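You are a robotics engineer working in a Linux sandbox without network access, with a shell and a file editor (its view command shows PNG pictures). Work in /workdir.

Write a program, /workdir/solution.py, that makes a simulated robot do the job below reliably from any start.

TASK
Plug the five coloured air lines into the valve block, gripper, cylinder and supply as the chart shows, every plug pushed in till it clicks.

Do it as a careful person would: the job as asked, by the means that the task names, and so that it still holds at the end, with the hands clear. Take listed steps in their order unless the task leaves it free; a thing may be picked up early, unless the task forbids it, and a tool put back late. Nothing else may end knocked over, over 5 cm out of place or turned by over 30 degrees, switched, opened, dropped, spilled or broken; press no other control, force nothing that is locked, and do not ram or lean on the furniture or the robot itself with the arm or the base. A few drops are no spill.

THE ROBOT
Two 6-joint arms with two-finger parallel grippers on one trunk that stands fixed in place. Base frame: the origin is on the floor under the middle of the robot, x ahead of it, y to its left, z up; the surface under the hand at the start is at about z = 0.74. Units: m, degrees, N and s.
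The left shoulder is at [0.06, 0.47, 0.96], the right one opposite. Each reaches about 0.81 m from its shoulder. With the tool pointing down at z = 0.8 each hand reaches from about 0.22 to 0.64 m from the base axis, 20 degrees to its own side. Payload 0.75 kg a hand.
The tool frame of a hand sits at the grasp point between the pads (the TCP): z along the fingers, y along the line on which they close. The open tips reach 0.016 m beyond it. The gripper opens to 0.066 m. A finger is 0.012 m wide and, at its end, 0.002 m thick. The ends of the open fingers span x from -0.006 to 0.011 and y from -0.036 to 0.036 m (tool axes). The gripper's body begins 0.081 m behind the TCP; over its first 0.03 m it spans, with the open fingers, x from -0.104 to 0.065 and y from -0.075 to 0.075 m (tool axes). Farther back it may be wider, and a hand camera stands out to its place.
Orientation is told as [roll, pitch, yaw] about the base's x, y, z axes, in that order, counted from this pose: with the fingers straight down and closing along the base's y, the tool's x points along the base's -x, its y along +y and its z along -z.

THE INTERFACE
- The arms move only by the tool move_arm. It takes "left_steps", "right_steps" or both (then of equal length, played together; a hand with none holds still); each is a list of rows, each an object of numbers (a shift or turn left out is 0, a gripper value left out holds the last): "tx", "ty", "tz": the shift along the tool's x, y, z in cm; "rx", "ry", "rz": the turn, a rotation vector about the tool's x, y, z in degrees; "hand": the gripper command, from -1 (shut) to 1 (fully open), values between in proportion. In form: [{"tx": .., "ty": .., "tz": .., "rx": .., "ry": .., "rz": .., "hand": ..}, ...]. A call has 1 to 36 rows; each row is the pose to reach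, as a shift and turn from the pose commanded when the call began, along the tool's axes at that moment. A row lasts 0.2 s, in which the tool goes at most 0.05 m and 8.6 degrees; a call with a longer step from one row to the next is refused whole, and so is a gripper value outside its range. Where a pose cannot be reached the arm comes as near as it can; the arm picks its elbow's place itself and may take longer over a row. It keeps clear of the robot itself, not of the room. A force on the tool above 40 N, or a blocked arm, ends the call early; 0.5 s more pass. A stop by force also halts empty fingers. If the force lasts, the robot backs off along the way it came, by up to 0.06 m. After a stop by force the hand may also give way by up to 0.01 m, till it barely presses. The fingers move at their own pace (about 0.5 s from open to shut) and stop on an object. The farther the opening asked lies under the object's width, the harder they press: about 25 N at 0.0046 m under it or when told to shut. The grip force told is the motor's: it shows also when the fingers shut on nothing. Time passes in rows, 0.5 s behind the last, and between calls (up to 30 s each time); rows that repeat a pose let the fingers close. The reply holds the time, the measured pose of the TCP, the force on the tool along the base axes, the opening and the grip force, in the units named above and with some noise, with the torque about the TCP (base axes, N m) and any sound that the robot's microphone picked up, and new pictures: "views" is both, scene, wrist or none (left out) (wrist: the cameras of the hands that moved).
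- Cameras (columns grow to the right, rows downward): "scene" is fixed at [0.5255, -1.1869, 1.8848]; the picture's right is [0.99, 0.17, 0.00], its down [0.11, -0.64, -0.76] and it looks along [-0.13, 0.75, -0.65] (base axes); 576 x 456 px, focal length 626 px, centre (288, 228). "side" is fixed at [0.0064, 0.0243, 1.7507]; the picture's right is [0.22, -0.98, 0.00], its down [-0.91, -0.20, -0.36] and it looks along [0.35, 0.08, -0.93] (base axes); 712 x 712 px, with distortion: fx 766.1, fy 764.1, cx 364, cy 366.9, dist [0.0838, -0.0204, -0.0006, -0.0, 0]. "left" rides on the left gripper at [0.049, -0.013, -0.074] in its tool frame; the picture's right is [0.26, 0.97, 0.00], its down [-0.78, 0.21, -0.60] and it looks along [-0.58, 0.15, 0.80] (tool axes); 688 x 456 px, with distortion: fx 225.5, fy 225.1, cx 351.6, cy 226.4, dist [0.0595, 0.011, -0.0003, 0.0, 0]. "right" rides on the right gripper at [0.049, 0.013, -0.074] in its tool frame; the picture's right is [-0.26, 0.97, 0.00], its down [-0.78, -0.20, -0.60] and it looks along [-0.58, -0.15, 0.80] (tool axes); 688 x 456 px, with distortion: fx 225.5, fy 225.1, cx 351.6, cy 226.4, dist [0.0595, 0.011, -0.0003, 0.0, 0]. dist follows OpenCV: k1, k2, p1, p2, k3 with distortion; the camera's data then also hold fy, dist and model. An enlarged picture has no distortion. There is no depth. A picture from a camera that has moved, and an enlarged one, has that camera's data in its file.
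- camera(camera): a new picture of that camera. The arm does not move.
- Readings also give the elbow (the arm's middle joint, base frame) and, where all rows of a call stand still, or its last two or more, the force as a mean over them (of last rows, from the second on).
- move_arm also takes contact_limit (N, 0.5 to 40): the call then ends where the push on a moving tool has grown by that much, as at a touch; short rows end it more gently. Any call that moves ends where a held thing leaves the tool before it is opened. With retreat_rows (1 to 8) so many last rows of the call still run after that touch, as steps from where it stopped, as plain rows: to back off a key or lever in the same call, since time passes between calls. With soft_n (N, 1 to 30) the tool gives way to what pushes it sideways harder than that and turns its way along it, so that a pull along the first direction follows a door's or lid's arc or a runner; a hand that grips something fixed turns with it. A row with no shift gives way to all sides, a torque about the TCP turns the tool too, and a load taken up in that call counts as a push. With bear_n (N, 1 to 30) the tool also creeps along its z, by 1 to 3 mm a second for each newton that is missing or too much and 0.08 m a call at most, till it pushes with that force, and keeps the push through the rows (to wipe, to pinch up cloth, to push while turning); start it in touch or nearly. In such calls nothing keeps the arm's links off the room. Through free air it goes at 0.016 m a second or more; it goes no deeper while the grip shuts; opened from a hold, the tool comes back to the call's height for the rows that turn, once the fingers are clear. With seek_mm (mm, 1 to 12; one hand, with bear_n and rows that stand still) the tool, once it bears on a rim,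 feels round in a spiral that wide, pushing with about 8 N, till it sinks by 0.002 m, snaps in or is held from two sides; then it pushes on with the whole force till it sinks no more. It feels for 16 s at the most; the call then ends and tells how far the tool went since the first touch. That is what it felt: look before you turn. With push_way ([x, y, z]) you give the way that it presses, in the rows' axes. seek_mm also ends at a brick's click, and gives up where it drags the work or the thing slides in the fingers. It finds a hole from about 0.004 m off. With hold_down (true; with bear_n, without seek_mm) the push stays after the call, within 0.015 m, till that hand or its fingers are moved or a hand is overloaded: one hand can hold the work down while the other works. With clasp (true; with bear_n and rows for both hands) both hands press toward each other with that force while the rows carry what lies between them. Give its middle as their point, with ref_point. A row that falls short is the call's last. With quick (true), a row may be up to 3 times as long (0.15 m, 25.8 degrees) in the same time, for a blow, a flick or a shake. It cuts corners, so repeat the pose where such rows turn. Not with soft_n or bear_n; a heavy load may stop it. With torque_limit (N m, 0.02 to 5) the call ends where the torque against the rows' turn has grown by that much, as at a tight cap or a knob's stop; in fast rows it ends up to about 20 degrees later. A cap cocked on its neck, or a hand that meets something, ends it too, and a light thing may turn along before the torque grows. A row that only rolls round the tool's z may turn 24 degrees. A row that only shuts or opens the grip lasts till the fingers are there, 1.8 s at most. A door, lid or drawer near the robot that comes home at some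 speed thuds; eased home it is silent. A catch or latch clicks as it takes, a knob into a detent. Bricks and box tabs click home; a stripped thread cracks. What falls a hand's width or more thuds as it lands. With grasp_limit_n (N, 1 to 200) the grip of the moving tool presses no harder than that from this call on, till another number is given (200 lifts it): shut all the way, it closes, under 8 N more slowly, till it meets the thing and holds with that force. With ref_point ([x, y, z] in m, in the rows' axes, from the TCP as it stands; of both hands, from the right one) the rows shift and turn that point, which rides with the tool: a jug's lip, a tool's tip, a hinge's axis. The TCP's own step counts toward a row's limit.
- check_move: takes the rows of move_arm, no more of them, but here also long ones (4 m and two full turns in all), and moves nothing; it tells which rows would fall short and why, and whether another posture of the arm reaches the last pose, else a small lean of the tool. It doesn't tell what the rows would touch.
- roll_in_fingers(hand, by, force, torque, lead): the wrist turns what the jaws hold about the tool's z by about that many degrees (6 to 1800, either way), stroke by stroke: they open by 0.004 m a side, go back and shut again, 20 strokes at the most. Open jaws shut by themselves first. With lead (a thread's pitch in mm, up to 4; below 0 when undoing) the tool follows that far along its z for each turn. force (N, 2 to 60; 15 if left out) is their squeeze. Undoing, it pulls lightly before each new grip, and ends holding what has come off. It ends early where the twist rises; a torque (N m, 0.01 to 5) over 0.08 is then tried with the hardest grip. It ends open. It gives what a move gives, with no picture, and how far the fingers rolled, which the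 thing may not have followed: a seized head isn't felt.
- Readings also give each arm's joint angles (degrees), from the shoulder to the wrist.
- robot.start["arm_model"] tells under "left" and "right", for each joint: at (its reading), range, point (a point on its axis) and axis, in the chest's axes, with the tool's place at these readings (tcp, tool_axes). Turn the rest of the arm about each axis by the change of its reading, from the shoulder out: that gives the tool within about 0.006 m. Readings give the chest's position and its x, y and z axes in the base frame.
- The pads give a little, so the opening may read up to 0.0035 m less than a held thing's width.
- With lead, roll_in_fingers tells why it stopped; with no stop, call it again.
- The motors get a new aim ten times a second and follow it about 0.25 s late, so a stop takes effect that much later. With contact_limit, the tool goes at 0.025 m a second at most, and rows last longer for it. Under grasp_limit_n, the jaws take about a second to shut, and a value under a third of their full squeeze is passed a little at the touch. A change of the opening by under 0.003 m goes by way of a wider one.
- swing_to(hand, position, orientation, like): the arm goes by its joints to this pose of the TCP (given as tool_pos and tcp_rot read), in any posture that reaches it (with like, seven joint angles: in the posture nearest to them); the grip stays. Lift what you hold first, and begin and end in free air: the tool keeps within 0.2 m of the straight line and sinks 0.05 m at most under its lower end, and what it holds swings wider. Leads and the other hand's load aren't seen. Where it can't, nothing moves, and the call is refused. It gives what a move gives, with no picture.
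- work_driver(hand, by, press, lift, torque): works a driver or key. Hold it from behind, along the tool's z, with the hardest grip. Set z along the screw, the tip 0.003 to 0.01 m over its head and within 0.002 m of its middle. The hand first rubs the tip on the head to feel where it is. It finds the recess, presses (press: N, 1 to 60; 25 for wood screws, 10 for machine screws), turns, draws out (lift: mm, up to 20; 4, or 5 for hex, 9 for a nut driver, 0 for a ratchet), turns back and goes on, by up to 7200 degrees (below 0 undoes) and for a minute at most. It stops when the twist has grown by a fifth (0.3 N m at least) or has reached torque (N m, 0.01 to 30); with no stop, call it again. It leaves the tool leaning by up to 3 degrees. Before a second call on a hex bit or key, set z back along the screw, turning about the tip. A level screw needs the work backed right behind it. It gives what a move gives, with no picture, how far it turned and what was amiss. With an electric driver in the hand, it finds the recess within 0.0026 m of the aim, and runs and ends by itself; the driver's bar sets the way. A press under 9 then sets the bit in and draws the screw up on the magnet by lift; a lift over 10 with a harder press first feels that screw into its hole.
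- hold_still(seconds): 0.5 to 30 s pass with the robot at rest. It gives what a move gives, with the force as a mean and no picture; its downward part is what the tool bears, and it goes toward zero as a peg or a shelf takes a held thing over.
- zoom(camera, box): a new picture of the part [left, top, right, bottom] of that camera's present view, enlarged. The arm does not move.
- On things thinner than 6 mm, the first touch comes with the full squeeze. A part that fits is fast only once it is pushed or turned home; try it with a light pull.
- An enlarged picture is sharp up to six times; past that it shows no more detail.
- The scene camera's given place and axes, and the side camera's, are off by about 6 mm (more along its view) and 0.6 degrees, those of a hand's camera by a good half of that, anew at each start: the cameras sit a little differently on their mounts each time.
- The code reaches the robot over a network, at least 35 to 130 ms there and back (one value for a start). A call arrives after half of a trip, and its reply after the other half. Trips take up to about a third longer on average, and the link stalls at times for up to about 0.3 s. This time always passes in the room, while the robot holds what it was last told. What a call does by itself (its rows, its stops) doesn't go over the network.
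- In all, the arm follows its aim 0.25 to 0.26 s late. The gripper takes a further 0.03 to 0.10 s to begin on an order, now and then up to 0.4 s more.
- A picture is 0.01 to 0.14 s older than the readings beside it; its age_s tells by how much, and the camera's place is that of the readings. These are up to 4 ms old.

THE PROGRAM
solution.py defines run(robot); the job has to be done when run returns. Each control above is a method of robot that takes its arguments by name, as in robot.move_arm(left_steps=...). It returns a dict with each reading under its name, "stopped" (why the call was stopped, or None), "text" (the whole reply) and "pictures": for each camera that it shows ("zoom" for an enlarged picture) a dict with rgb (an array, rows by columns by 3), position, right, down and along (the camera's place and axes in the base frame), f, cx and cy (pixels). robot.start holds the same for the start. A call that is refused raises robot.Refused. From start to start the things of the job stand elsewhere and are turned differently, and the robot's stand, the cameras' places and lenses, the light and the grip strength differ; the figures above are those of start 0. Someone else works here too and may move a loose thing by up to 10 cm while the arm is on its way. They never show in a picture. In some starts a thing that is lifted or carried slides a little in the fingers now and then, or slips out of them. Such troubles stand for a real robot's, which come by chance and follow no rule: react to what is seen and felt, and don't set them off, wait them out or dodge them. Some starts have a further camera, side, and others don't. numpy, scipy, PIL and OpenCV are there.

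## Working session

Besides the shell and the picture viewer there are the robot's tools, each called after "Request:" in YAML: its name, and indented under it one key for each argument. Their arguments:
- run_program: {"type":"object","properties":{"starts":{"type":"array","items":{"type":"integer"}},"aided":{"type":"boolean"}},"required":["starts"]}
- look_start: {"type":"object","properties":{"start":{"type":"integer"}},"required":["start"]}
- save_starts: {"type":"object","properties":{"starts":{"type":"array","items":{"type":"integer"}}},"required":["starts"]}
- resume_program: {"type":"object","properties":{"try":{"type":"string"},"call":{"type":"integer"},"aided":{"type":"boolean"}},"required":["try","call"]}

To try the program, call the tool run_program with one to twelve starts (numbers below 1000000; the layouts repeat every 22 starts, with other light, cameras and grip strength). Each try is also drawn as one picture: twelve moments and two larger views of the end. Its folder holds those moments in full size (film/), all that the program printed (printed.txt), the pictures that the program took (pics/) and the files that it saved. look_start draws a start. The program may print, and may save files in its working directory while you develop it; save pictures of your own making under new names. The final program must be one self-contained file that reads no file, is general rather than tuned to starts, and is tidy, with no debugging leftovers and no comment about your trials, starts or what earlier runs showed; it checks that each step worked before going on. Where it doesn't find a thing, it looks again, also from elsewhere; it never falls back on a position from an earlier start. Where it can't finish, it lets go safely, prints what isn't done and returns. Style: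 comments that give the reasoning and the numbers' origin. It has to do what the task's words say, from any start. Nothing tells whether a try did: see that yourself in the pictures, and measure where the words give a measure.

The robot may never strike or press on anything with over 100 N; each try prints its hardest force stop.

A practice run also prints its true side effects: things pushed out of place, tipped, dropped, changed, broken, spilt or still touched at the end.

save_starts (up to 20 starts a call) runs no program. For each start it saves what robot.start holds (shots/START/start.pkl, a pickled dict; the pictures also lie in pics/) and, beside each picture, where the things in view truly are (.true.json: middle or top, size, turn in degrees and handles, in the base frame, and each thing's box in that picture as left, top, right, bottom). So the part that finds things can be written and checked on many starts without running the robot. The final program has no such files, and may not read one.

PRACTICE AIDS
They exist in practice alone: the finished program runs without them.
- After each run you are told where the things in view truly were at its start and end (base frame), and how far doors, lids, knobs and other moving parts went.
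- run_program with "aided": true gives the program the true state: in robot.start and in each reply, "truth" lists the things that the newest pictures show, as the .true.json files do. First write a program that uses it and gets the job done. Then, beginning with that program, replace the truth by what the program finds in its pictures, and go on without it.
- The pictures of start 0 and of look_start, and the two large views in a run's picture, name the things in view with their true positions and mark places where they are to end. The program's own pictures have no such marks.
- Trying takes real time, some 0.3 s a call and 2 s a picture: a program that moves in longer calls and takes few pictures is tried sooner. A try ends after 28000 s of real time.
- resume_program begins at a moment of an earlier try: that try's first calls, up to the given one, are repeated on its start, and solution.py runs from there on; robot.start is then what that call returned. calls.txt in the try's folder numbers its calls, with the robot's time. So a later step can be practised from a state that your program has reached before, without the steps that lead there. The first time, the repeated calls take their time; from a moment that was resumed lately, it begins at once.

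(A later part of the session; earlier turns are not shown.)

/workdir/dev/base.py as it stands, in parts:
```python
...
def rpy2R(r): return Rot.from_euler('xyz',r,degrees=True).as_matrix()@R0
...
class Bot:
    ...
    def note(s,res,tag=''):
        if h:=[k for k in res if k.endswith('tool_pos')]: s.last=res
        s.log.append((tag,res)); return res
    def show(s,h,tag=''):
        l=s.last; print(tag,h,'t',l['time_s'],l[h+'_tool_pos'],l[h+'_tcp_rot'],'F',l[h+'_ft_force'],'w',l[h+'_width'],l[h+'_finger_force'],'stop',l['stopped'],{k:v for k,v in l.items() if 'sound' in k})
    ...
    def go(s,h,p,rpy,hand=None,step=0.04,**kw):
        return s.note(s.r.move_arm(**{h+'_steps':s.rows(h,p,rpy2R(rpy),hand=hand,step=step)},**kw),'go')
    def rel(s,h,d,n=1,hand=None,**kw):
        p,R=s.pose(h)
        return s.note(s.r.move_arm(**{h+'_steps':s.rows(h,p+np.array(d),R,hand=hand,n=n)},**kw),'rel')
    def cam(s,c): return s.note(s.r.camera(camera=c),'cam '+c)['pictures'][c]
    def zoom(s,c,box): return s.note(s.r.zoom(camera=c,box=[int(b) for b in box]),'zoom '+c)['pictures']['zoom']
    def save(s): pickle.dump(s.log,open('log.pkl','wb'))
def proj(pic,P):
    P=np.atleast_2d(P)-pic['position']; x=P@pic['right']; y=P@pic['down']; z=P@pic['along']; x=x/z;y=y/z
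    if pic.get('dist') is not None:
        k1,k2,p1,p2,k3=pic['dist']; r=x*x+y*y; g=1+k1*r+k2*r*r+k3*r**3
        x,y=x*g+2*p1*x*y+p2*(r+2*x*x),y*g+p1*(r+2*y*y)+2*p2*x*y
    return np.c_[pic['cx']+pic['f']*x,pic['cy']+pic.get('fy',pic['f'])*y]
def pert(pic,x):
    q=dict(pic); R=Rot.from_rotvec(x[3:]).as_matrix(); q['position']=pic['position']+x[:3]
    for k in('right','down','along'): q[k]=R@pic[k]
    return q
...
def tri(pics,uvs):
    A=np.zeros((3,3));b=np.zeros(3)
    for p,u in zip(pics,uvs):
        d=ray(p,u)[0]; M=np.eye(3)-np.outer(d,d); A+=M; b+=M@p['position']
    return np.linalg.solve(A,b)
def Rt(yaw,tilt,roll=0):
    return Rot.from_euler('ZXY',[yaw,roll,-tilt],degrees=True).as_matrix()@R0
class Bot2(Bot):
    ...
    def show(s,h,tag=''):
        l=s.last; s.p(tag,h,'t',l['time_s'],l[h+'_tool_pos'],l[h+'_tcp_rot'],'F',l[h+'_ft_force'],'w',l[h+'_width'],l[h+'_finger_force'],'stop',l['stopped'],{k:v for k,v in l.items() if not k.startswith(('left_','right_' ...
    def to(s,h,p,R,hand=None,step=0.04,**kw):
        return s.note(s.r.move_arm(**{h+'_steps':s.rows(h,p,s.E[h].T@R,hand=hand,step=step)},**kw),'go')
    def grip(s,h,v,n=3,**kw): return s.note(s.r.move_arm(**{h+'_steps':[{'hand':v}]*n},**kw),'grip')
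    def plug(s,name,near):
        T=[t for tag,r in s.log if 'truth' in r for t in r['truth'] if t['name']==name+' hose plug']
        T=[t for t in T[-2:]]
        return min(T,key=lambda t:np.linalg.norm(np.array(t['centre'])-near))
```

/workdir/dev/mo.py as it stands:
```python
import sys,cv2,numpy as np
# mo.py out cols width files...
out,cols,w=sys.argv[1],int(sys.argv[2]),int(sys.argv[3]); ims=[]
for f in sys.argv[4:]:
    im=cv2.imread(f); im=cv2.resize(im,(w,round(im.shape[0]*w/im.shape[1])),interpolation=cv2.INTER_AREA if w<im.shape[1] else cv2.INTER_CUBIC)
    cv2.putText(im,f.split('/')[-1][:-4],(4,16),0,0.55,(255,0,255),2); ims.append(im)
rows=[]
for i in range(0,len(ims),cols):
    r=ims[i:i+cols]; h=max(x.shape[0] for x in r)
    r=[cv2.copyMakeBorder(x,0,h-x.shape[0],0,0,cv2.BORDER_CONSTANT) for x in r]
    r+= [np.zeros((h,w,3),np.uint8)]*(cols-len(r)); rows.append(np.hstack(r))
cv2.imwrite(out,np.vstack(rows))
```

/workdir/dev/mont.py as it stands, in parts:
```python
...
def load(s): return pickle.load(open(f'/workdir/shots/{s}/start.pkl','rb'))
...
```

View /workdir/v/a.png

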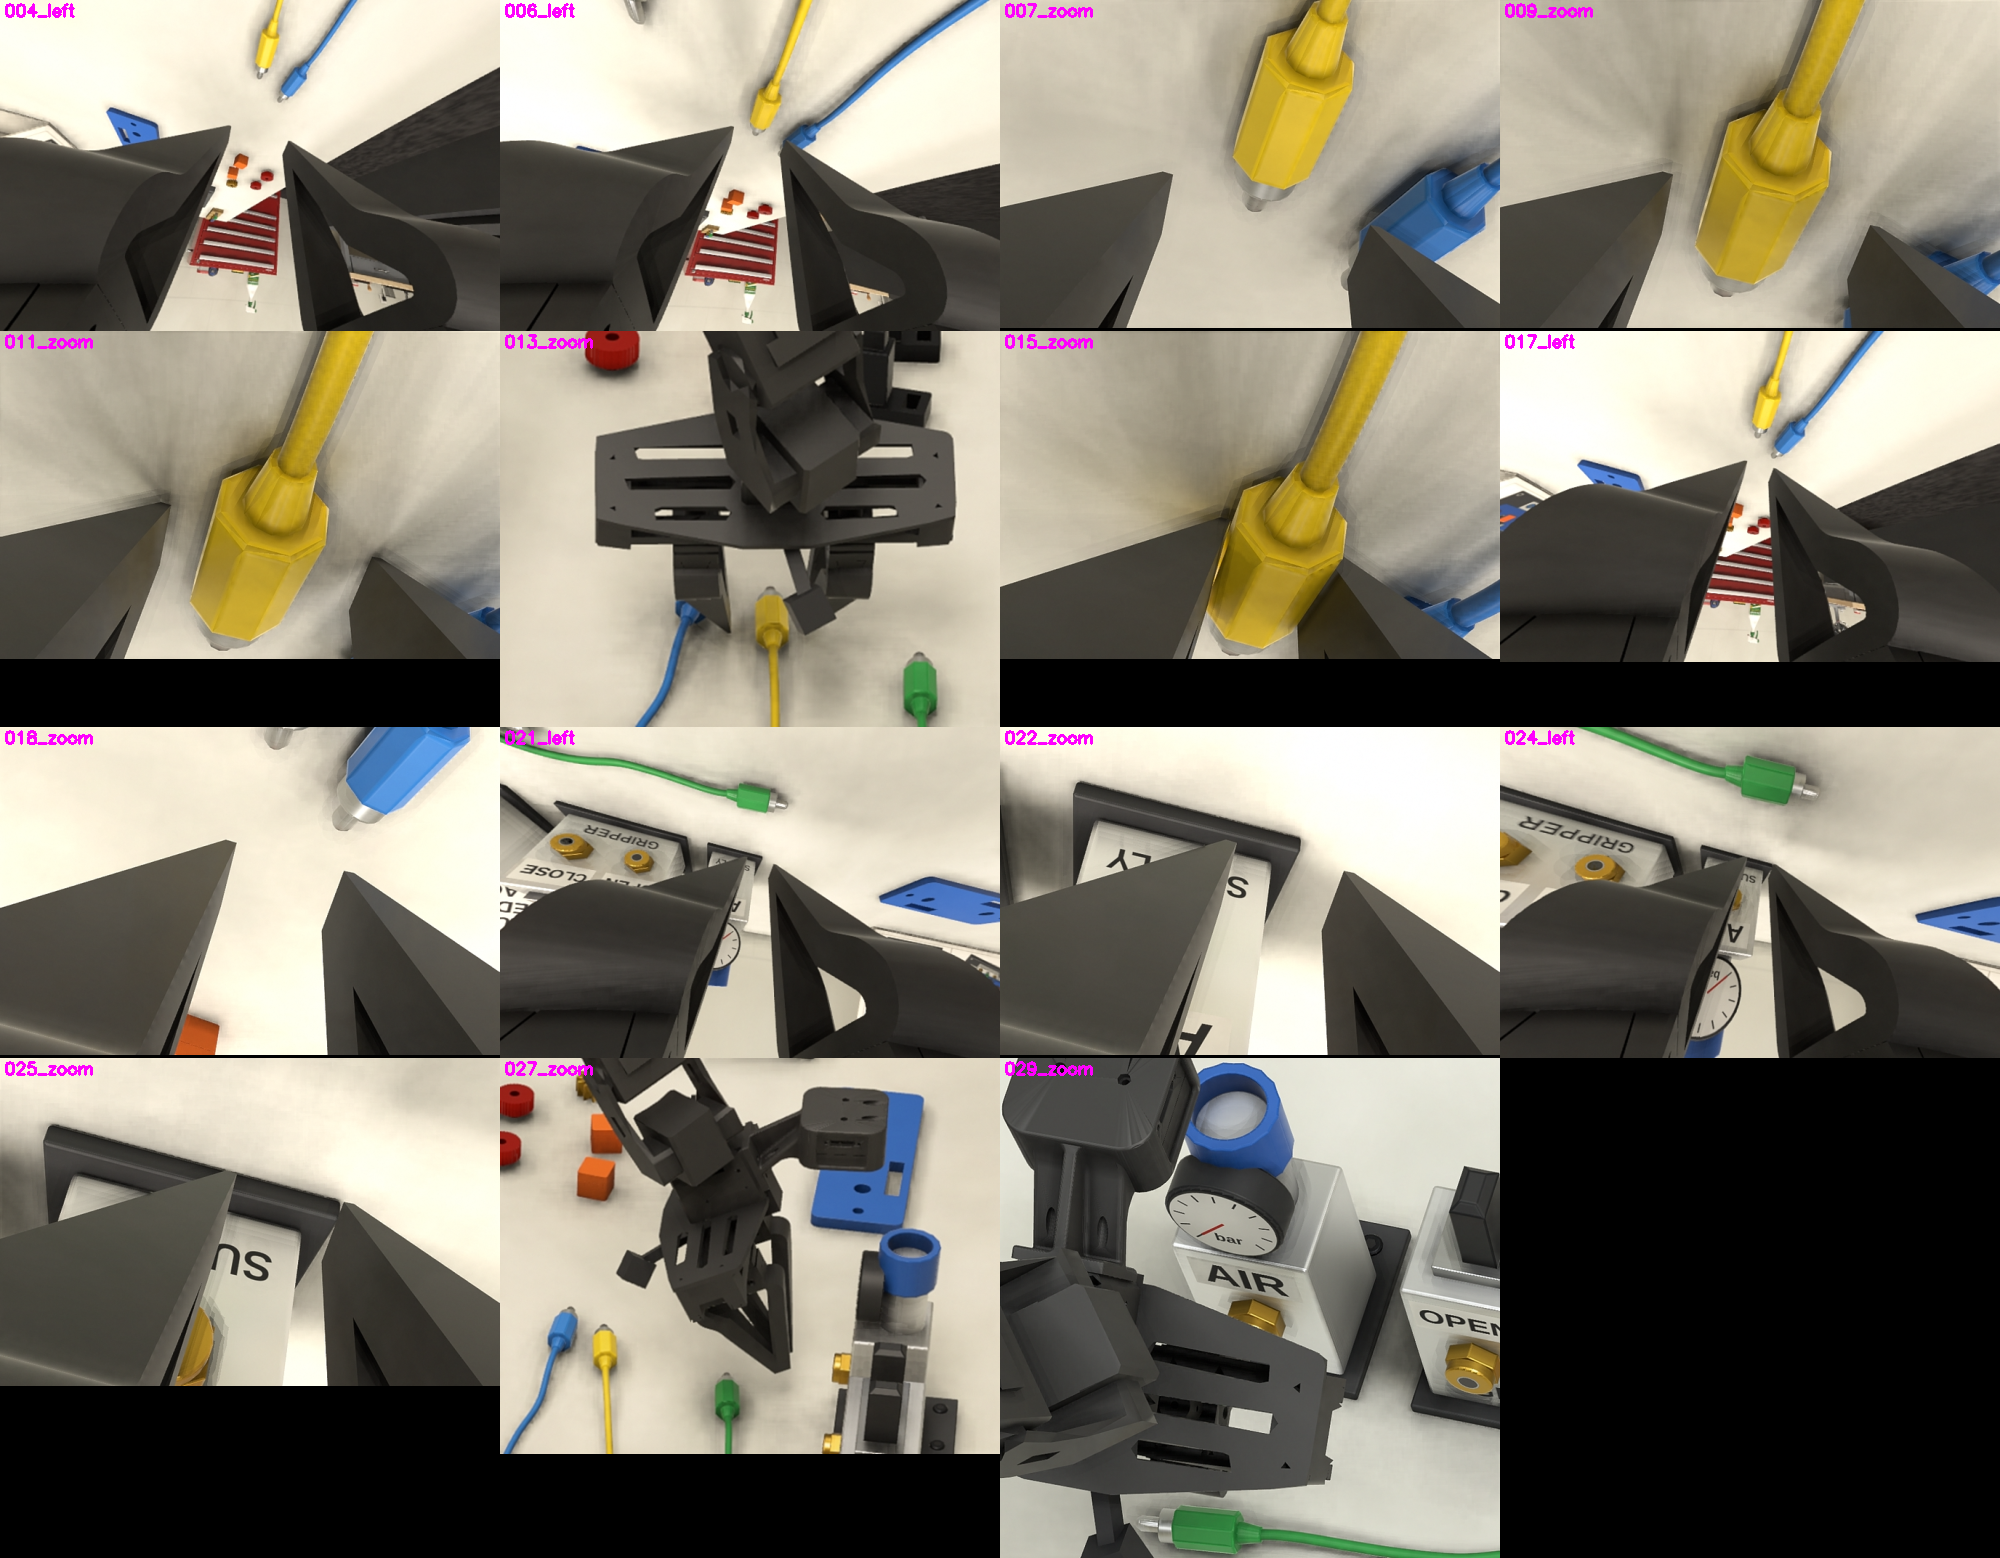

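```bash
cd /workdir; cat > dev/t2.py <<'E'
import sys; sys.path.insert(0,'/workdir/dev')
from base import *
np.set_printoptions(precision=4,suppress=True,linewidth=200)
log=pickle.load(open('runs/003_start0/log.pkl','rb'))
Z=[r['pictures']['zoom'] for t,r in log if t=='zoom side']
x=np.r_[0.008,-0.0017,0.0141,0,np.radians(.2),0]
log2=pickle.load(open('runs/006_start0/log.pkl','rb'))
S=[r['pictures']['zoom'] for t,r in log2 if t=='zoom scene'][-1]
k=S['rgb'].shape[1]/500
pl=np.array([[0.339,0.45,0.747],[0.365,0.435,0.747],[0.442,0.397,0.747]]); uv=np.array([[563-500,1330-1058],[604-500,1350-1058],[727-500,1395-1058]])*k
d=uv-proj(S,pl); print(d); S=dict(S); S['cx']+=d[:,0].mean(); S['cy']+=d[:,1].mean()
k2=712/640
print(tri([pert(Z[0],x),S],[np.array([47,441])*k2,np.array([833-500,1367-1058])*k]))
print(tri([pert(Z[0],x),S],[np.array([325,497])*k2,np.array([823-500,1444-1058])*k]))
E
python3 dev/t2.py
```

```text
[[13.9706 -1.9602]
 [15.3367  0.0448]
 [15.9364 -4.9398]]
[0.5029 0.3916 0.7803]
[0.5023 0.3125 0.7825]
```

```bash
cd /workdir; cat > solution.py <<'E'
import sys,os,time; sys.path.insert(0,'/workdir/dev')
from base import *
def run(robot):
    b=Bot2(robot); b.note(robot.start,'start'); h='left'
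    b.go('right',[0.25,-0.45,1.0],[0,0,0])
    c=np.array([0.373,0.436,0.747]); R=Rt(98,20); z=R[:,2]
    g=c-z*0.012+[-0.001,0.003,0.0065]
    b.to(h,g+[0,0,0.10],R,hand=-0.1); b.show(h)
    b.to(h,g+[0,0,0.01],R,step=0.02); b.show(h)
    b.to(h,g,R,step=0.003); b.show(h); b.zoom(h,[260,110,440,230])
    b.grip(h,-1); b.show(h); b.zoom(h,[260,110,440,230])
    b.rel(h,[0,0,0.06],n=4); b.show(h); b.cam(h); b.zoom(h,[290,130,400,240]); b.p(b.last[h+'_tool_pos'],b.plug('yellow',c))
    P=np.array([0.5025,0.392,0.782]); R=Rt(0,20); z=R[:,2]
    g=P-[0.0225,0,0]-z*0.012+[0.002,0.003,0.004]
    b.to(h,g+[-0.04,0,0.04],R); b.show(h); b.cam(h); b.zoom(h,[290,130,400,240]); b.p(b.plug('yellow',P))
    b.to(h,g+[-0.025,0,0.0],R,step=0.01); b.show(h); b.cam(h); b.zoom(h,[290,130,400,240]); b.p(b.plug('yellow',P))
    b.to(h,g+[-0.008,0,0.0],R,step=0.01); b.show(h); b.cam(h); b.zoom(h,[290,130,400,240]); b.p(b.plug('yellow',P))
    p=b.cam('scene'); u,v=proj(p,P)[0]; b.zoom('scene',[u-60,v-60,u+30,v+15])
    b.save()
E
```

```text
(no output)
```

Request:
run_program:
  starts: [0]
  aided: true

```text
start 0: the program ran to its end; ended at 19 s after 21 calls; force stops 0; side effects: al yellow hose a is still touched; picture: runs/007_start0/film.png
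truly, at the start (base frame, m): red air line middle [0.243, 0.086, 0.743]; red hose plug middle [0.259, 0.322, 0.747], turned -13.0 degrees; red hose plug middle [0.227, -0.151, 0.747], turned -12.0 degrees; blue air line middle [0.32, 0.213, 0.743]; blue hose plug middle [0.339, 0.45, 0.747], turned -12.0 degrees; blue hose plug middle [0.301, -0.023, 0.747], turned -13.0 degrees; yellow air line middle [0.411, 0.201, 0.743]; yellow hose plug middle [0.373, 0.436, 0.747], turned 4.0 degrees; yellow hose plug middle [0.45, -0.033, 0.747], turned 5.0 degrees; black air line middle [0.441, 0.01, 0.743]; black hose plug middle [0.451, 0.247, 0.747], turned -6.0 degrees; black hose plug middle [0.424, -0.227, 0.747], turned -11.0 degrees; green air line middle [0.468, 0.162, 0.743]; green hose plug middle [0.442, 0.397, 0.747], turned -3.0 degrees; green hose plug middle [0.494, -0.074, 0.747], turned -2.0 degrees; air line chart middle [0.706, 0.021, 0.873], turned -91.0 degrees
truly, at the end (base frame, m): red air line middle [0.243, 0.086, 0.743]; red hose plug middle [0.259, 0.322, 0.747], turned -13.0 degrees; red hose plug middle [0.227, -0.151, 0.747], turned -12.0 degrees; blue air line middle [0.32, 0.213, 0.743]; blue hose plug middle [0.339, 0.45, 0.747], turned -12.0 degrees; blue hose plug middle [0.301, -0.023, 0.747], turned -13.0 degrees; yellow air line middle [0.418, 0.209, 0.751]; yellow hose plug middle [0.472, 0.398, 0.785], turned -17.0 degrees; yellow hose plug middle [0.449, -0.024, 0.747], turned 8.0 degrees; black air line middle [0.441, 0.01, 0.743]; black hose plug middle [0.451, 0.247, 0.747], turned -6.0 degrees; black hose plug middle [0.424, -0.227, 0.747], turned -10.0 degrees; green air line middle [0.468, 0.162, 0.743]; green hose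 plug middle [0.442, 0.397, 0.747], turned -3.0 degrees; green hose plug middle [0.494, -0.074, 0.747], turned -2.0 degrees; model forearm middle [0.441, -0.494, 0.922], turned to 120.0 degrees (shut 0.0, open 120.0)
truly, parts that move: model forearm turns from 0 (shut) to 120 (open) degrees: 120 at the start, 120 to 120 on the way, 120 at the end
```

```bash
cd /workdir; R=$(ls -d runs/* | tail -1); echo $R; cat $R/out.txt; python3 dev/mo.py v/a.png 4 500 $(ls $R/pics/*{left,zoom}.png | grep -v 000_ | sort)
```

```text
runs/007_start0
 left t 6.0 [0.3726, 0.4322, 0.868] [-1.4, -21.8, 98.2] F [-2.1, -0.2, 4.7] w 0.0298 0.1 stop None {}
 left t 7.6 [0.3752, 0.4347, 0.7754] [-2.0, -22.3, 98.6] F [1.9, -1.0, 4.7] w 0.0298 0.1 stop None {}
 left t 9.0 [0.3732, 0.4353, 0.7636] [-1.4, -22.5, 97.9] F [1.0, -0.8, 4.1] w 0.0298 0.1 stop None {}
 left t 10.5 [0.3728, 0.4354, 0.7632] [-1.1, -22.4, 97.6] F [1.2, -1.2, 5.8] w 0.013 24.9 stop None {}
 left t 12.0 [0.3677, 0.4376, 0.8147] [0.0, -22.8, 97.3] F [-0.2, 0.0, -8.5] w 0.013 25.0 stop None {}
[0.3677, 0.4376, 0.8147] {'name': 'yellow hose plug', 'centre': [0.363, 0.436, 0.799], 'size': [0.014, 0.014, 0.045], 'yaw': 46.0, 'tilt': 91, 'foot_top_z': [0.791, 0.806]}
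 left t 15.4 [0.4344, 0.3954, 0.8368] [3.1, -20.3, -1.1] F [0.4, -0.8, -6.6] w 0.0131 24.8 stop None {}
{'name': 'yellow hose plug', 'centre': [0.434, 0.397, 0.824], 'size': [0.014, 0.014, 0.045], 'yaw': -16.0, 'tilt': 91, 'foot_top_z': [0.816, 0.831]}
 left t 17.2 [0.4556, 0.3938, 0.8055] [2.2, -21.9, -0.9] F [-7.5, 3.3, 4.4] w 0.0131 24.9 stop None {}
{'name': 'yellow hose plug', 'centre': [0.456, 0.397, 0.792], 'size': [0.014, 0.014, 0.045], 'yaw': -19.0, 'tilt': 93, 'foot_top_z': [0.784, 0.801]}
 left t 18.4 [0.4714, 0.3941, 0.7982] [2.4, -21.6, -1.6] F [-9.2, 2.2, 2.4] w 0.0131 25.6 stop None {}
{'name': 'yellow hose plug', 'centre': [0.472, 0.398, 0.785], 'size': [0.014, 0.014, 0.045], 'yaw': -17.0, 'tilt': 92, 'foot_top_z': [0.777, 0.793]}
```

View /workdir/v/a.png

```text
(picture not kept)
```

```bash
cd /workdir; ls runs dev; cat runs/007_start0/calls.txt | tail -12
```

```text
dev:
__pycache__
ba0.py
base.py
m2.py
m3.py
mo.py
mont.py
t1.py
t2.py

runs:
003_start0
004_start0
006_start0
007_start0
10 12.1 s zoom
11 15.4 s move_arm
12 15.5 s camera
13 15.6 s zoom
14 17.2 s move_arm
15 17.3 s camera
16 17.4 s zoom
17 18.4 s move_arm
18 18.5 s camera
19 18.6 s zoom
20 18.7 s camera
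21 18.8 s zoom
```

```bash
cd /workdir; cat > solution.py <<'E'
import sys,os,time; sys.path.insert(0,'/workdir/dev')
from base import *
def run(robot):
    b=Bot2(robot); b.note(robot.start,'start'); h='left'; b.show(h)
    P=np.array([0.5025,0.392,0.782])
    for i in range(4): b.rel(h,[0,-0.002,0]); b.show(h,'y')
    for i in range(2): b.rel(h,[0,0,-0.001]); b.show(h,'z')
    b.zoom(h,[290,150,400,260]); b.p(b.plug('yellow',P))
    for i in range(16):
        b.rel(h,[0.002,0,0]); b.show(h,'x')
        if i%3==2:
            b.zoom(h,[290,150,400,260]); b.p(b.plug('yellow',P))
    b.p(b.last['text'])
    p=b.cam('scene'); u,v=proj(p,P)[0]; b.zoom('scene',[u-40,v-30,u+20,v+15])
    b.save()
E
```

```text
(no output)
```

Request:
resume_program:
  try: "007_start0"
  call: 17
  aided: true

```text
start 0: the program ran to its end; ended at 37 s after 30 calls; force stops 0; side effects: al yellow hose a is still touched; picture: runs/008_start0/film.png
truly, at the start (base frame, m): red air line middle [0.243, 0.086, 0.743]; red hose plug middle [0.259, 0.322, 0.747], turned -13.0 degrees; red hose plug middle [0.227, -0.151, 0.747], turned -12.0 degrees; blue air line middle [0.32, 0.213, 0.743]; blue hose plug middle [0.339, 0.45, 0.747], turned -12.0 degrees; blue hose plug middle [0.301, -0.023, 0.747], turned -13.0 degrees; yellow air line middle [0.411, 0.201, 0.743]; yellow hose plug middle [0.373, 0.436, 0.747], turned 4.0 degrees; yellow hose plug middle [0.45, -0.033, 0.747], turned 5.0 degrees; black air line middle [0.441, 0.01, 0.743]; black hose plug middle [0.451, 0.247, 0.747], turned -6.0 degrees; black hose plug middle [0.424, -0.227, 0.747], turned -11.0 degrees; green air line middle [0.468, 0.162, 0.743]; green hose plug middle [0.442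, 0.397, 0.747], turned -3.0 degrees; green hose plug middle [0.494, -0.074, 0.747], turned -2.0 degrees; air line chart middle [0.706, 0.021, 0.873], turned -91.0 degrees
truly, at the end (base frame, m): red air line middle [0.243, 0.086, 0.743]; red hose plug middle [0.259, 0.322, 0.747], turned -13.0 degrees; red hose plug middle [0.227, -0.151, 0.747], turned -12.0 degrees; blue air line middle [0.32, 0.213, 0.743]; blue hose plug middle [0.339, 0.45, 0.747], turned -12.0 degrees; blue hose plug middle [0.301, -0.023, 0.747], turned -13.0 degrees; yellow air line middle [0.421, 0.208, 0.749]; yellow hose plug middle [0.489, 0.39, 0.779], turned 6.0 degrees; yellow hose plug middle [0.449, -0.024, 0.747], turned 2.0 degrees; black air line middle [0.441, 0.01, 0.743]; black hose plug middle [0.451, 0.247, 0.747], turned -6.0 degrees; black hose plug middle [0.424, -0.227, 0.747], turned -10.0 degrees; green air line middle [0.468, 0.162, 0.743]; green hose plug middle [0.442, 0.397, 0.747], turned -3.0 degrees; green hose plug middle [0.494, -0.074, 0.747], turned -2.0 degrees; model forearm middle [0.441, -0.494, 0.922], turned to 120.0 degrees (shut 0.0, open 120.0)
truly, parts that move: model forearm turns from 0 (shut) to 120 (open) degrees: 120 at the start, 120 to 120 on the way, 120 at the end
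```

```bash
cd /workdir; R=$(ls -d runs/* | tail -1); echo $R; cat $R/out.txt | cut -c1-330; python3 dev/mo.py v/a.png 4 480 $(ls $R/pics/*zoom.png | tail -7)
```

```text
runs/008_start0
 left t 18.4 [0.4714, 0.3943, 0.7982] [2.4, -21.6, -1.6] F [-8.5, 1.4, 1.7] w 0.013 25.0 stop None {}
y left t 19.2 [0.4718, 0.3943, 0.7979] [2.4, -21.6, -1.4] F [-9.1, 3.4, 2.5] w 0.013 25.1 stop None {}
y left t 20.0 [0.472, 0.3924, 0.7976] [2.3, -21.6, -1.3] F [-8.0, 2.7, 2.8] w 0.013 24.5 stop None {}
y left t 20.8 [0.4717, 0.3902, 0.7973] [2.4, -21.6, -1.4] F [-9.0, 3.6, 2.2] w 0.013 25.4 stop None {}
y left t 21.6 [0.4715, 0.3885, 0.7975] [2.4, -21.5, -1.4] F [-8.7, 3.2, 2.9] w 0.013 25.5 stop None {}
z left t 22.4 [0.4722, 0.3885, 0.7976] [2.4, -21.6, -1.4] F [-8.5, 3.5, 2.9] w 0.013 24.9 stop None {}
z left t 23.2 [0.4722, 0.3885, 0.7959] [2.6, -21.4, -1.4] F [-5.6, 2.0, 5.0] w 0.013 25.2 stop None {}
{'name': 'yellow hose plug', 'centre': [0.472, 0.392, 0.783], 'size': [0.014, 0.014, 0.045], 'yaw': -14.0, 'tilt': 92, 'foot_top_z': [0.775, 0.791]}
x left t 24.1 [0.4733, 0.3882, 0.7956] [2.6, -21.5, -1.4] F [-9.0, 1.9, 4.3] w 0.0129 25.7 stop None {}
x left t 24.9 [0.4764, 0.3872, 0.7965] [2.4, -21.7, -1.5] F [-9.3, 1.5, 1.7] w 0.0129 24.9 stop None {}
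x left t 25.6 [0.4773, 0.387, 0.7962] [2.4, -21.7, -1.5] F [-8.2, 1.8, 2.0] w 0.0129 24.5 stop None {}
{'name': 'yellow hose plug', 'centre': [0.478, 0.39, 0.783], 'size': [0.014, 0.014, 0.045], 'yaw': -16.0, 'tilt': 92, 'foot_top_z': [0.775, 0.791]}
x left t 26.6 [0.4799, 0.3861, 0.7967] [2.4, -21.6, -1.5] F [-9.2, 1.8, 1.5] w 0.0129 25.0 stop None {}
x left t 27.4 [0.4804, 0.3861, 0.795] [2.5, -21.3, -1.6] F [-11.5, 1.9, 3.1] w 0.0129 25.4 stop None {}
x left t 28.1 [0.4805, 0.3861, 0.7943] [2.6, -21.1, -1.7] F [-12.1, 2.4, 1.9] w 0.0129 25.2 stop None {}
{'name': 'yellow hose plug', 'centre': [0.481, 0.389, 0.782], 'size': [0.014, 0.014, 0.045], 'yaw': -17.0, 'tilt': 92, 'foot_top_z': [0.774, 0.789]}
x left t 29.0 [0.4819, 0.386, 0.7932] [2.7, -20.9, -1.7] F [-13.1, 3.2, 1.3] w 0.0129 25.0 stop None {}
x left t 29.9 [0.4831, 0.3861, 0.7929] [2.7, -20.7, -1.6] F [-16.1, 2.8, 2.1] w 0.0129 24.9 stop None {}
x left t 30.7 [0.4842, 0.3861, 0.7933] [2.9, -20.4, -1.6] F [-18.6, 3.1, 4.1] w 0.0129 24.9 stop None {}
{'name': 'yellow hose plug', 'centre': [0.484, 0.389, 0.78], 'size': [0.014, 0.014, 0.045], 'yaw': -168.0, 'tilt': 89, 'foot_top_z': [0.773, 0.788]}
x left t 31.6 [0.4854, 0.3864, 0.7931] [2.9, -20.2, -1.6] F [-21.3, 4.3, 6.6] w 0.0129 24.7 stop None {}
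x left t 32.4 [0.4872, 0.386, 0.793] [3.0, -20.2, -1.7] F [-18.8, 3.2, 6.1] w 0.0129 25.4 stop None {}
x left t 33.2 [0.4889, 0.3863, 0.7931] [3.0, -20.3, -1.7] F [-19.1, 3.8, 6.4] w 0.0129 25.1 stop None {'heard': 'snap'}
{'name': 'yellow hose plug', 'centre': [0.489, 0.389, 0.78], 'size': [0.014, 0.014, 0.045], 'yaw': -172.0, 'tilt': 89, 'foot_top_z': [0.773, 0.788]}
x left t 34.1 [0.4897, 0.3863, 0.7931] [3.0, -20.1, -1.8] F [-22.6, 4.0, 7.5] w 0.0129 25.2 stop None {}
x left t 34.9 [0.4899, 0.3864, 0.7926] [3.1, -19.8, -1.9] F [-27.9, 4.6, 10.6] w 0.0129 25.1 stop None {}
x left t 35.7 [0.4902, 0.3865, 0.7922] [3.3, -19.4, -1.9] F [-30.5, 4.5, 13.0] w 0.0129 24.8 stop None {}
{'name': 'yellow hose plug', 'centre': [0.489, 0.39, 0.78], 'size': [0.014, 0.014, 0.045], 'yaw': 5.0, 'tilt': 91, 'foot_top_z': [0.772, 0.787]}
x left t 36.5 [0.491, 0.3867, 0.7914] [3.4, -19.1, -1.8] F [-34.7, 5.8, 16.0] w 0.0129 25.2 stop None {}
time_s: 36.5
left_tool_pos: [0.491, 0.3867, 0.7914]
left_tcp_rot: [3.4, -19.1, -1.8]
left_ft_force: [-34.7, 5.8, 16.0]
left_ft_torque: [-0.08, -0.11, -0.18]
left_width: 0.0129
left_finger_force: 25.2
left_joint angles: [14.3, 25.0, 0.0, 114.1, -18.2, 24.0, 28.5]
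left_elbow: [0.2354, 0.4245, 1.2078]
right_tool_pos: [0.2493, -0.4494, 0.9997]
right_tcp_rot: [0.7, -0.2, 0.1]
right_ft_force: [2.2, 0.4, -0.6]
right_ft_torque: [-0.06, -0.02, -0.05]
right_width: 0.0657
right_finger_force: 0.1
right_joint angles: [5.5, -31.6, 0.0, 130.7, 0.7, 80.7, 5.3]
right_elbow: [-0.0467, -0.4769, 1.246]
left joints allow a turn about the tool's z of: [200.0, -140.0]
chest position: [-0.0008, -0.0, 0.9599]
chest axes: [[1.0, 0.0, 0.0008], [0.0, 1.0, 0.0001], [-0.0008, -0.0001, 1.0]]
```

View /workdir/v/a.png

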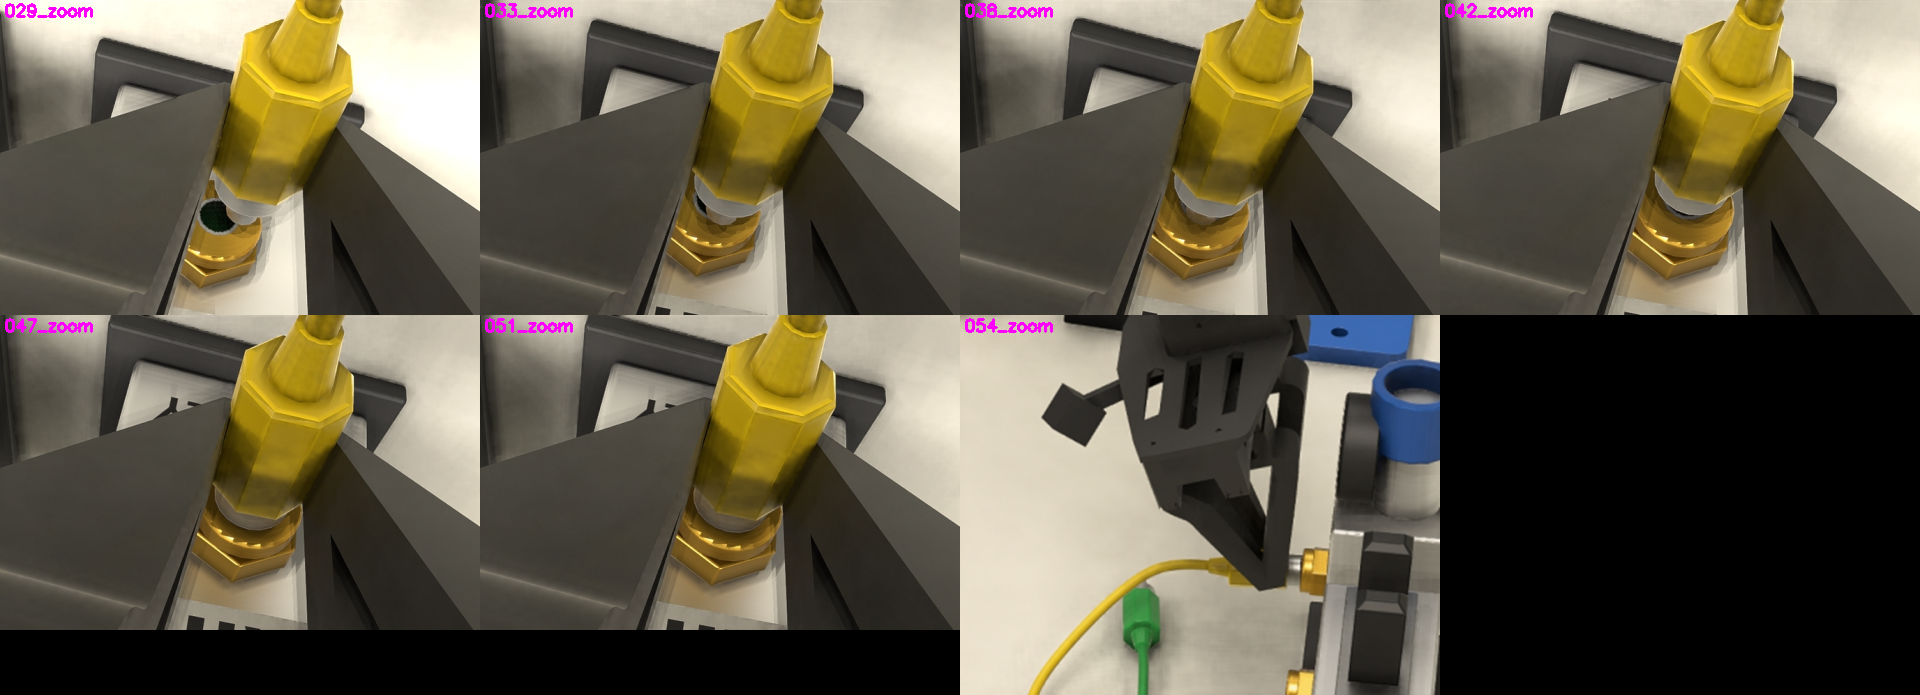

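```bash
cd /workdir; cat > dev/kin.py <<'E'
import sys; sys.path.insert(0,'/workdir/dev')
from base import *
class Kin:
    def __init__(s,m,chest):
        idx=[0,1,3,4,5,6]; s.at=np.radians(np.array(m['at'])[idx]); s.pt=np.array(m['point'])[idx]+chest; s.ax=np.array(m['axis'])[idx]; s.ax/=np.linalg.norm(s.ax,axis=1)[:,None]
        s.p=np.array(m['tcp'])+chest; U,_,V=np.linalg.svd(np.array(m['tool_axes']).T); s.R=U@V; s.idx=idx
    def fk(s,q):
        R=np.eye(3);t=np.zeros(3);A=[];P=[]
        for a,p,d in zip(s.ax,s.pt,q-s.at):
            A.append(R@a);P.append(R@p+t); Rj=cv2.Rodrigues(a*d)[0]; t=t+R@(p-Rj@p); R=R@Rj
        p=R@s.p+t; A=np.array(A); J=np.vstack([np.cross(A,p-np.array(P)).T,A.T]); return p,R@s.R,J
    def ik(s,p,R,q):
        for i in range(30):
            p0,R0_,J=s.fk(q); e=np.r_[p-p0,cv2.Rodrigues(R@R0_.T)[0].ravel()]; q=q+np.linalg.solve(J.T@J+1e-6*np.eye(6),J.T@e)
            if np.abs(e).max()<1e-7: break
        return q
if __name__=='__main__':
    np.set_printoptions(precision=2,suppress=True,linewidth=200)
    log=pickle.load(open('runs/004_start0/log.pkl','rb')); st=log[0][1]; K=Kin(st['arm_model']['left'],np.array(st['chest position']))
    poses=[([0.33,0.25,1.05],[0,0,0]),([0.33,0.25,1.05],[0,-20,0]),([0.33,0.25,1.05],[0,-40,0]),([0.33,0.25,1.05],[0,-20,0]),([0.33,0.25,1.05],[0,0,0]),
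      ([0.33,0.25,1.05],[0,0,30]),([0.33,0.25,1.05],[0,0,0]),([0.33,0.25,1.05],[0,0,-30]),([0.33,0.25,1.05],[0,0,-60]),([0.33,0.25,1.05],[0,0,-90]),
      ([0.38,0.35,1.0],[0,0,-90]),([0.38,0.35,1.0],[25,0,-90]),([0.38,0.35,1.0],[-25,0,-90]),([0.38,0.35,1.0],[0,-25,-90]),
      ([0.45,0.1,1.0],[0,0,0]),([0.45,0.1,1.0],[-25,0,0]),([0.45,0.1,1.0],[20,0,0]),([0.45,0.1,0.95],[0,-25,0]),([0.45,0.0,0.95],[0,-25,0]),([0.45,0.1,0.95],[0,-25,0]),([0.45,0.3,0.95],[0,-25,0]),
      ([0.38,0.1,1.0],[0,0,45]),([0.38,0.1,1.0],[0,0,90]),([0.38,0.1,1.0],[0,-25,90])]
    pc,Rc=np.array(st['left_tool_pos']),rpy2R(st['left_tcp_rot']); prev=log[1][1]
    for (p,r),(t,res) in zip(poses,log[2:]):
        pm,Rm=np.array(prev['left_tool_pos']),rpy2R(prev['left_tcp_rot'])
        pc=pc+Rc@Rm.T@(p-pm); Rc=Rc@Rm.T@rpy2R(r)
        q=np.radians(np.array(res['left_joint angles'])[K.idx]); q0=np.radians(np.array(prev['left_joint angles'])[K.idx])
        pf,Rf,J=K.fk(q); qm=K.ik(np.array(res['left_tool_pos']),rpy2R(res['left_tcp_rot']),q); qc=K.ik(pc,Rc,q)
        tau=-J.T@np.r_[res['left_ft_force'],res['left_ft_torque']]
        print('dq',np.degrees(q-q0).round(),'lag',np.degrees(qc-qm),'tau',tau,'fkerr %.1f'%(1000*np.linalg.norm(pf-res['left_tool_pos'])))
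        prev=res
E
python3 dev/kin.py
```

```text
dq [ 9.  3. -4.  0.  1.  9.] lag [ 0.15  0.41 -0.53  0.    0.12  0.35] tau [-0.12 -0.46 -3.13 -0.05 -1.57  0.02] fkerr 0.4
dq [  9.  -8.  11. -15. -15.  12.] lag [ 0.05 -0.62  0.53 -0.42 -0.53  0.35] tau [-0.34  0.03  3.3   0.2   1.93 -0.01] fkerr 0.6
dq [ 10.  -7.  14. -24. -12.  22.] lag [-0.16 -0.56  0.29 -0.03 -0.43 -0.39] tau [-1.08 -0.04  3.09  0.37  1.68 -0.09] fkerr 0.3
dq [-10.   5. -12.  23.  10. -22.] lag [-0.33  0.64 -0.86  0.54  0.56 -0.35] tau [-0.03 -1.01 -3.49 -0.46 -1.52  0.01] fkerr 0.4
dq [ -8.  10. -14.  16.  17. -11.] lag [-0.28  0.46 -0.64  0.46  0.45 -0.3 ] tau [-0.17 -1.02 -3.24  0.03 -1.4   0.02] fkerr 0.3
dq [-0.  0. -0.  0.  0. 29.] lag [-0.19  0.15 -0.24  0.16  0.02  0.41] tau [-0.22  0.32  0.4   0.   -0.06 -0.  ] fkerr 0.5
dq [  0.   0.   0.  -0.  -0. -29.] lag [ 0.02 -0.18  0.21  0.16 -0.09 -0.38] tau [ 0.09  0.13  1.01 -0.03  0.68  0.02] fkerr 0.6
dq [  0.   0.   0.   0.   0. -31.] lag [-0.02 -0.42  0.32  0.03 -0.15 -0.21] tau [-0.15  0.5   2.2  -0.    1.1  -0.02] fkerr 0.3
dq [  0.   0.   0.   0.  -0. -30.] lag [-0.07 -0.66  0.38 -0.08 -0.22 -0.27] tau [-0.01  0.2   2.8  -0.06  1.72 -0.03] fkerr 0.4
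dq [  0.  -0.   0.  -0.  -0. -30.] lag [-0.1  -0.77  0.29 -0.   -0.09 -0.3 ] tau [ 0.04 -0.28  2.82 -0.01  2.24 -0.02] fkerr 0.5
dq [-19.  -1.   9.   0.  -9. -19.] lag [-0.01  0.31  0.32  0.01 -0.47 -0.11] tau [-0.07  1.03  1.92  0.07  0.39  0.01] fkerr 0.7
dq [  6. -12.  18. -13. -26.  12.] lag [ 0.25 -0.5   0.52 -0.96 -0.65  0.86] tau [-0.24  0.39  3.46  0.12  1.78 -0.04] fkerr 0.3
dq [-10.  27. -33.  20.  50. -16.] lag [-0.2   0.36 -0.36  0.09  0.24 -0.09] tau [-0.36 -0.87 -3.42  0.2  -1.35 -0.06] fkerr 0.1
dq [-11. -16.  22.  19. -29. -18.] lag [ 0.   -0.77  0.43  0.24 -0.36  0.19] tau [ 0.75 -0.07  3.1  -0.25  1.84  0.02] fkerr 0.3
dq [ 37.  45. -72. -26.  27. 135.] lag [-0.02  0.08 -0.23  0.14  0.06  0.18] tau [ 0.11 -2.31 -4.54 -0.07 -3.78  0.04] fkerr 0.3
dq [ -7. -14.  29.  21. -28. -11.] lag [-0.14 -1.46  0.76  0.84 -0.49 -0.54] tau [ 1.1   0.53  4.6  -0.18  3.55  0.  ] fkerr 0.2
dq [  9.  26. -54. -27.  46.  11.] lag [  -35.67  -156.55   154.62  2847.07    13.56 -2078.51] tau [ 0.18  0.42 -0.36 -0.04 -1.06 -0.  ] fkerr 0.2
dq [  5. -26.  63. -16. -56.  15.] lag [ 1.9   2.5  -6.17 -5.71 11.09 -1.8 ] tau [-0.84 -0.06  4.23  0.23  3.11 -0.05] fkerr 0.4
dq [  7.  18. -35.   0.  17.   1.] lag [  1.14   8.89 -13.7   -5.41  12.53  -4.82] tau [ 1.38 -2.24 -4.82 -0.18 -4.15  0.03] fkerr 0.7
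dq [ -7. -18.  34.  -0. -17.  -0.] lag [ 1.73  2.28 -5.96 -5.58 11.17 -2.05] tau [-0.56  0.26  4.1   0.34  2.97 -0.06] fkerr 0.2
dq [-22. -25.  35.   6. -17. -21.] lag [ 4.04 -0.69 -7.89 -9.24 14.57  2.16] tau [-0.69 -0.4   3.25  0.14  1.94  0.05] fkerr 0.6
dq [ 21.  23. -47.  15.  45.  56.] lag [  2.62   7.84 -12.93  -6.47  13.27   1.84] tau [ 0.57 -1.48 -4.16  0.32 -2.7   0.05] fkerr 0.6
dq [-0.  2. -1.  1.  0. 46.] lag [  2.46   7.5  -12.53  -6.78  13.14   1.85] tau [ 0.14 -1.49 -4.33  0.21 -2.82  0.  ] fkerr 0.6
dq [  5.  21. -35. -17.  33.  -1.] lag [-11521.7   -6259.55   -826.22  -4423.5   -4407.47   8298.76] tau [ 1.08 -1.88 -3.52 -0.09 -3.36  0.02] fkerr 0.7
```

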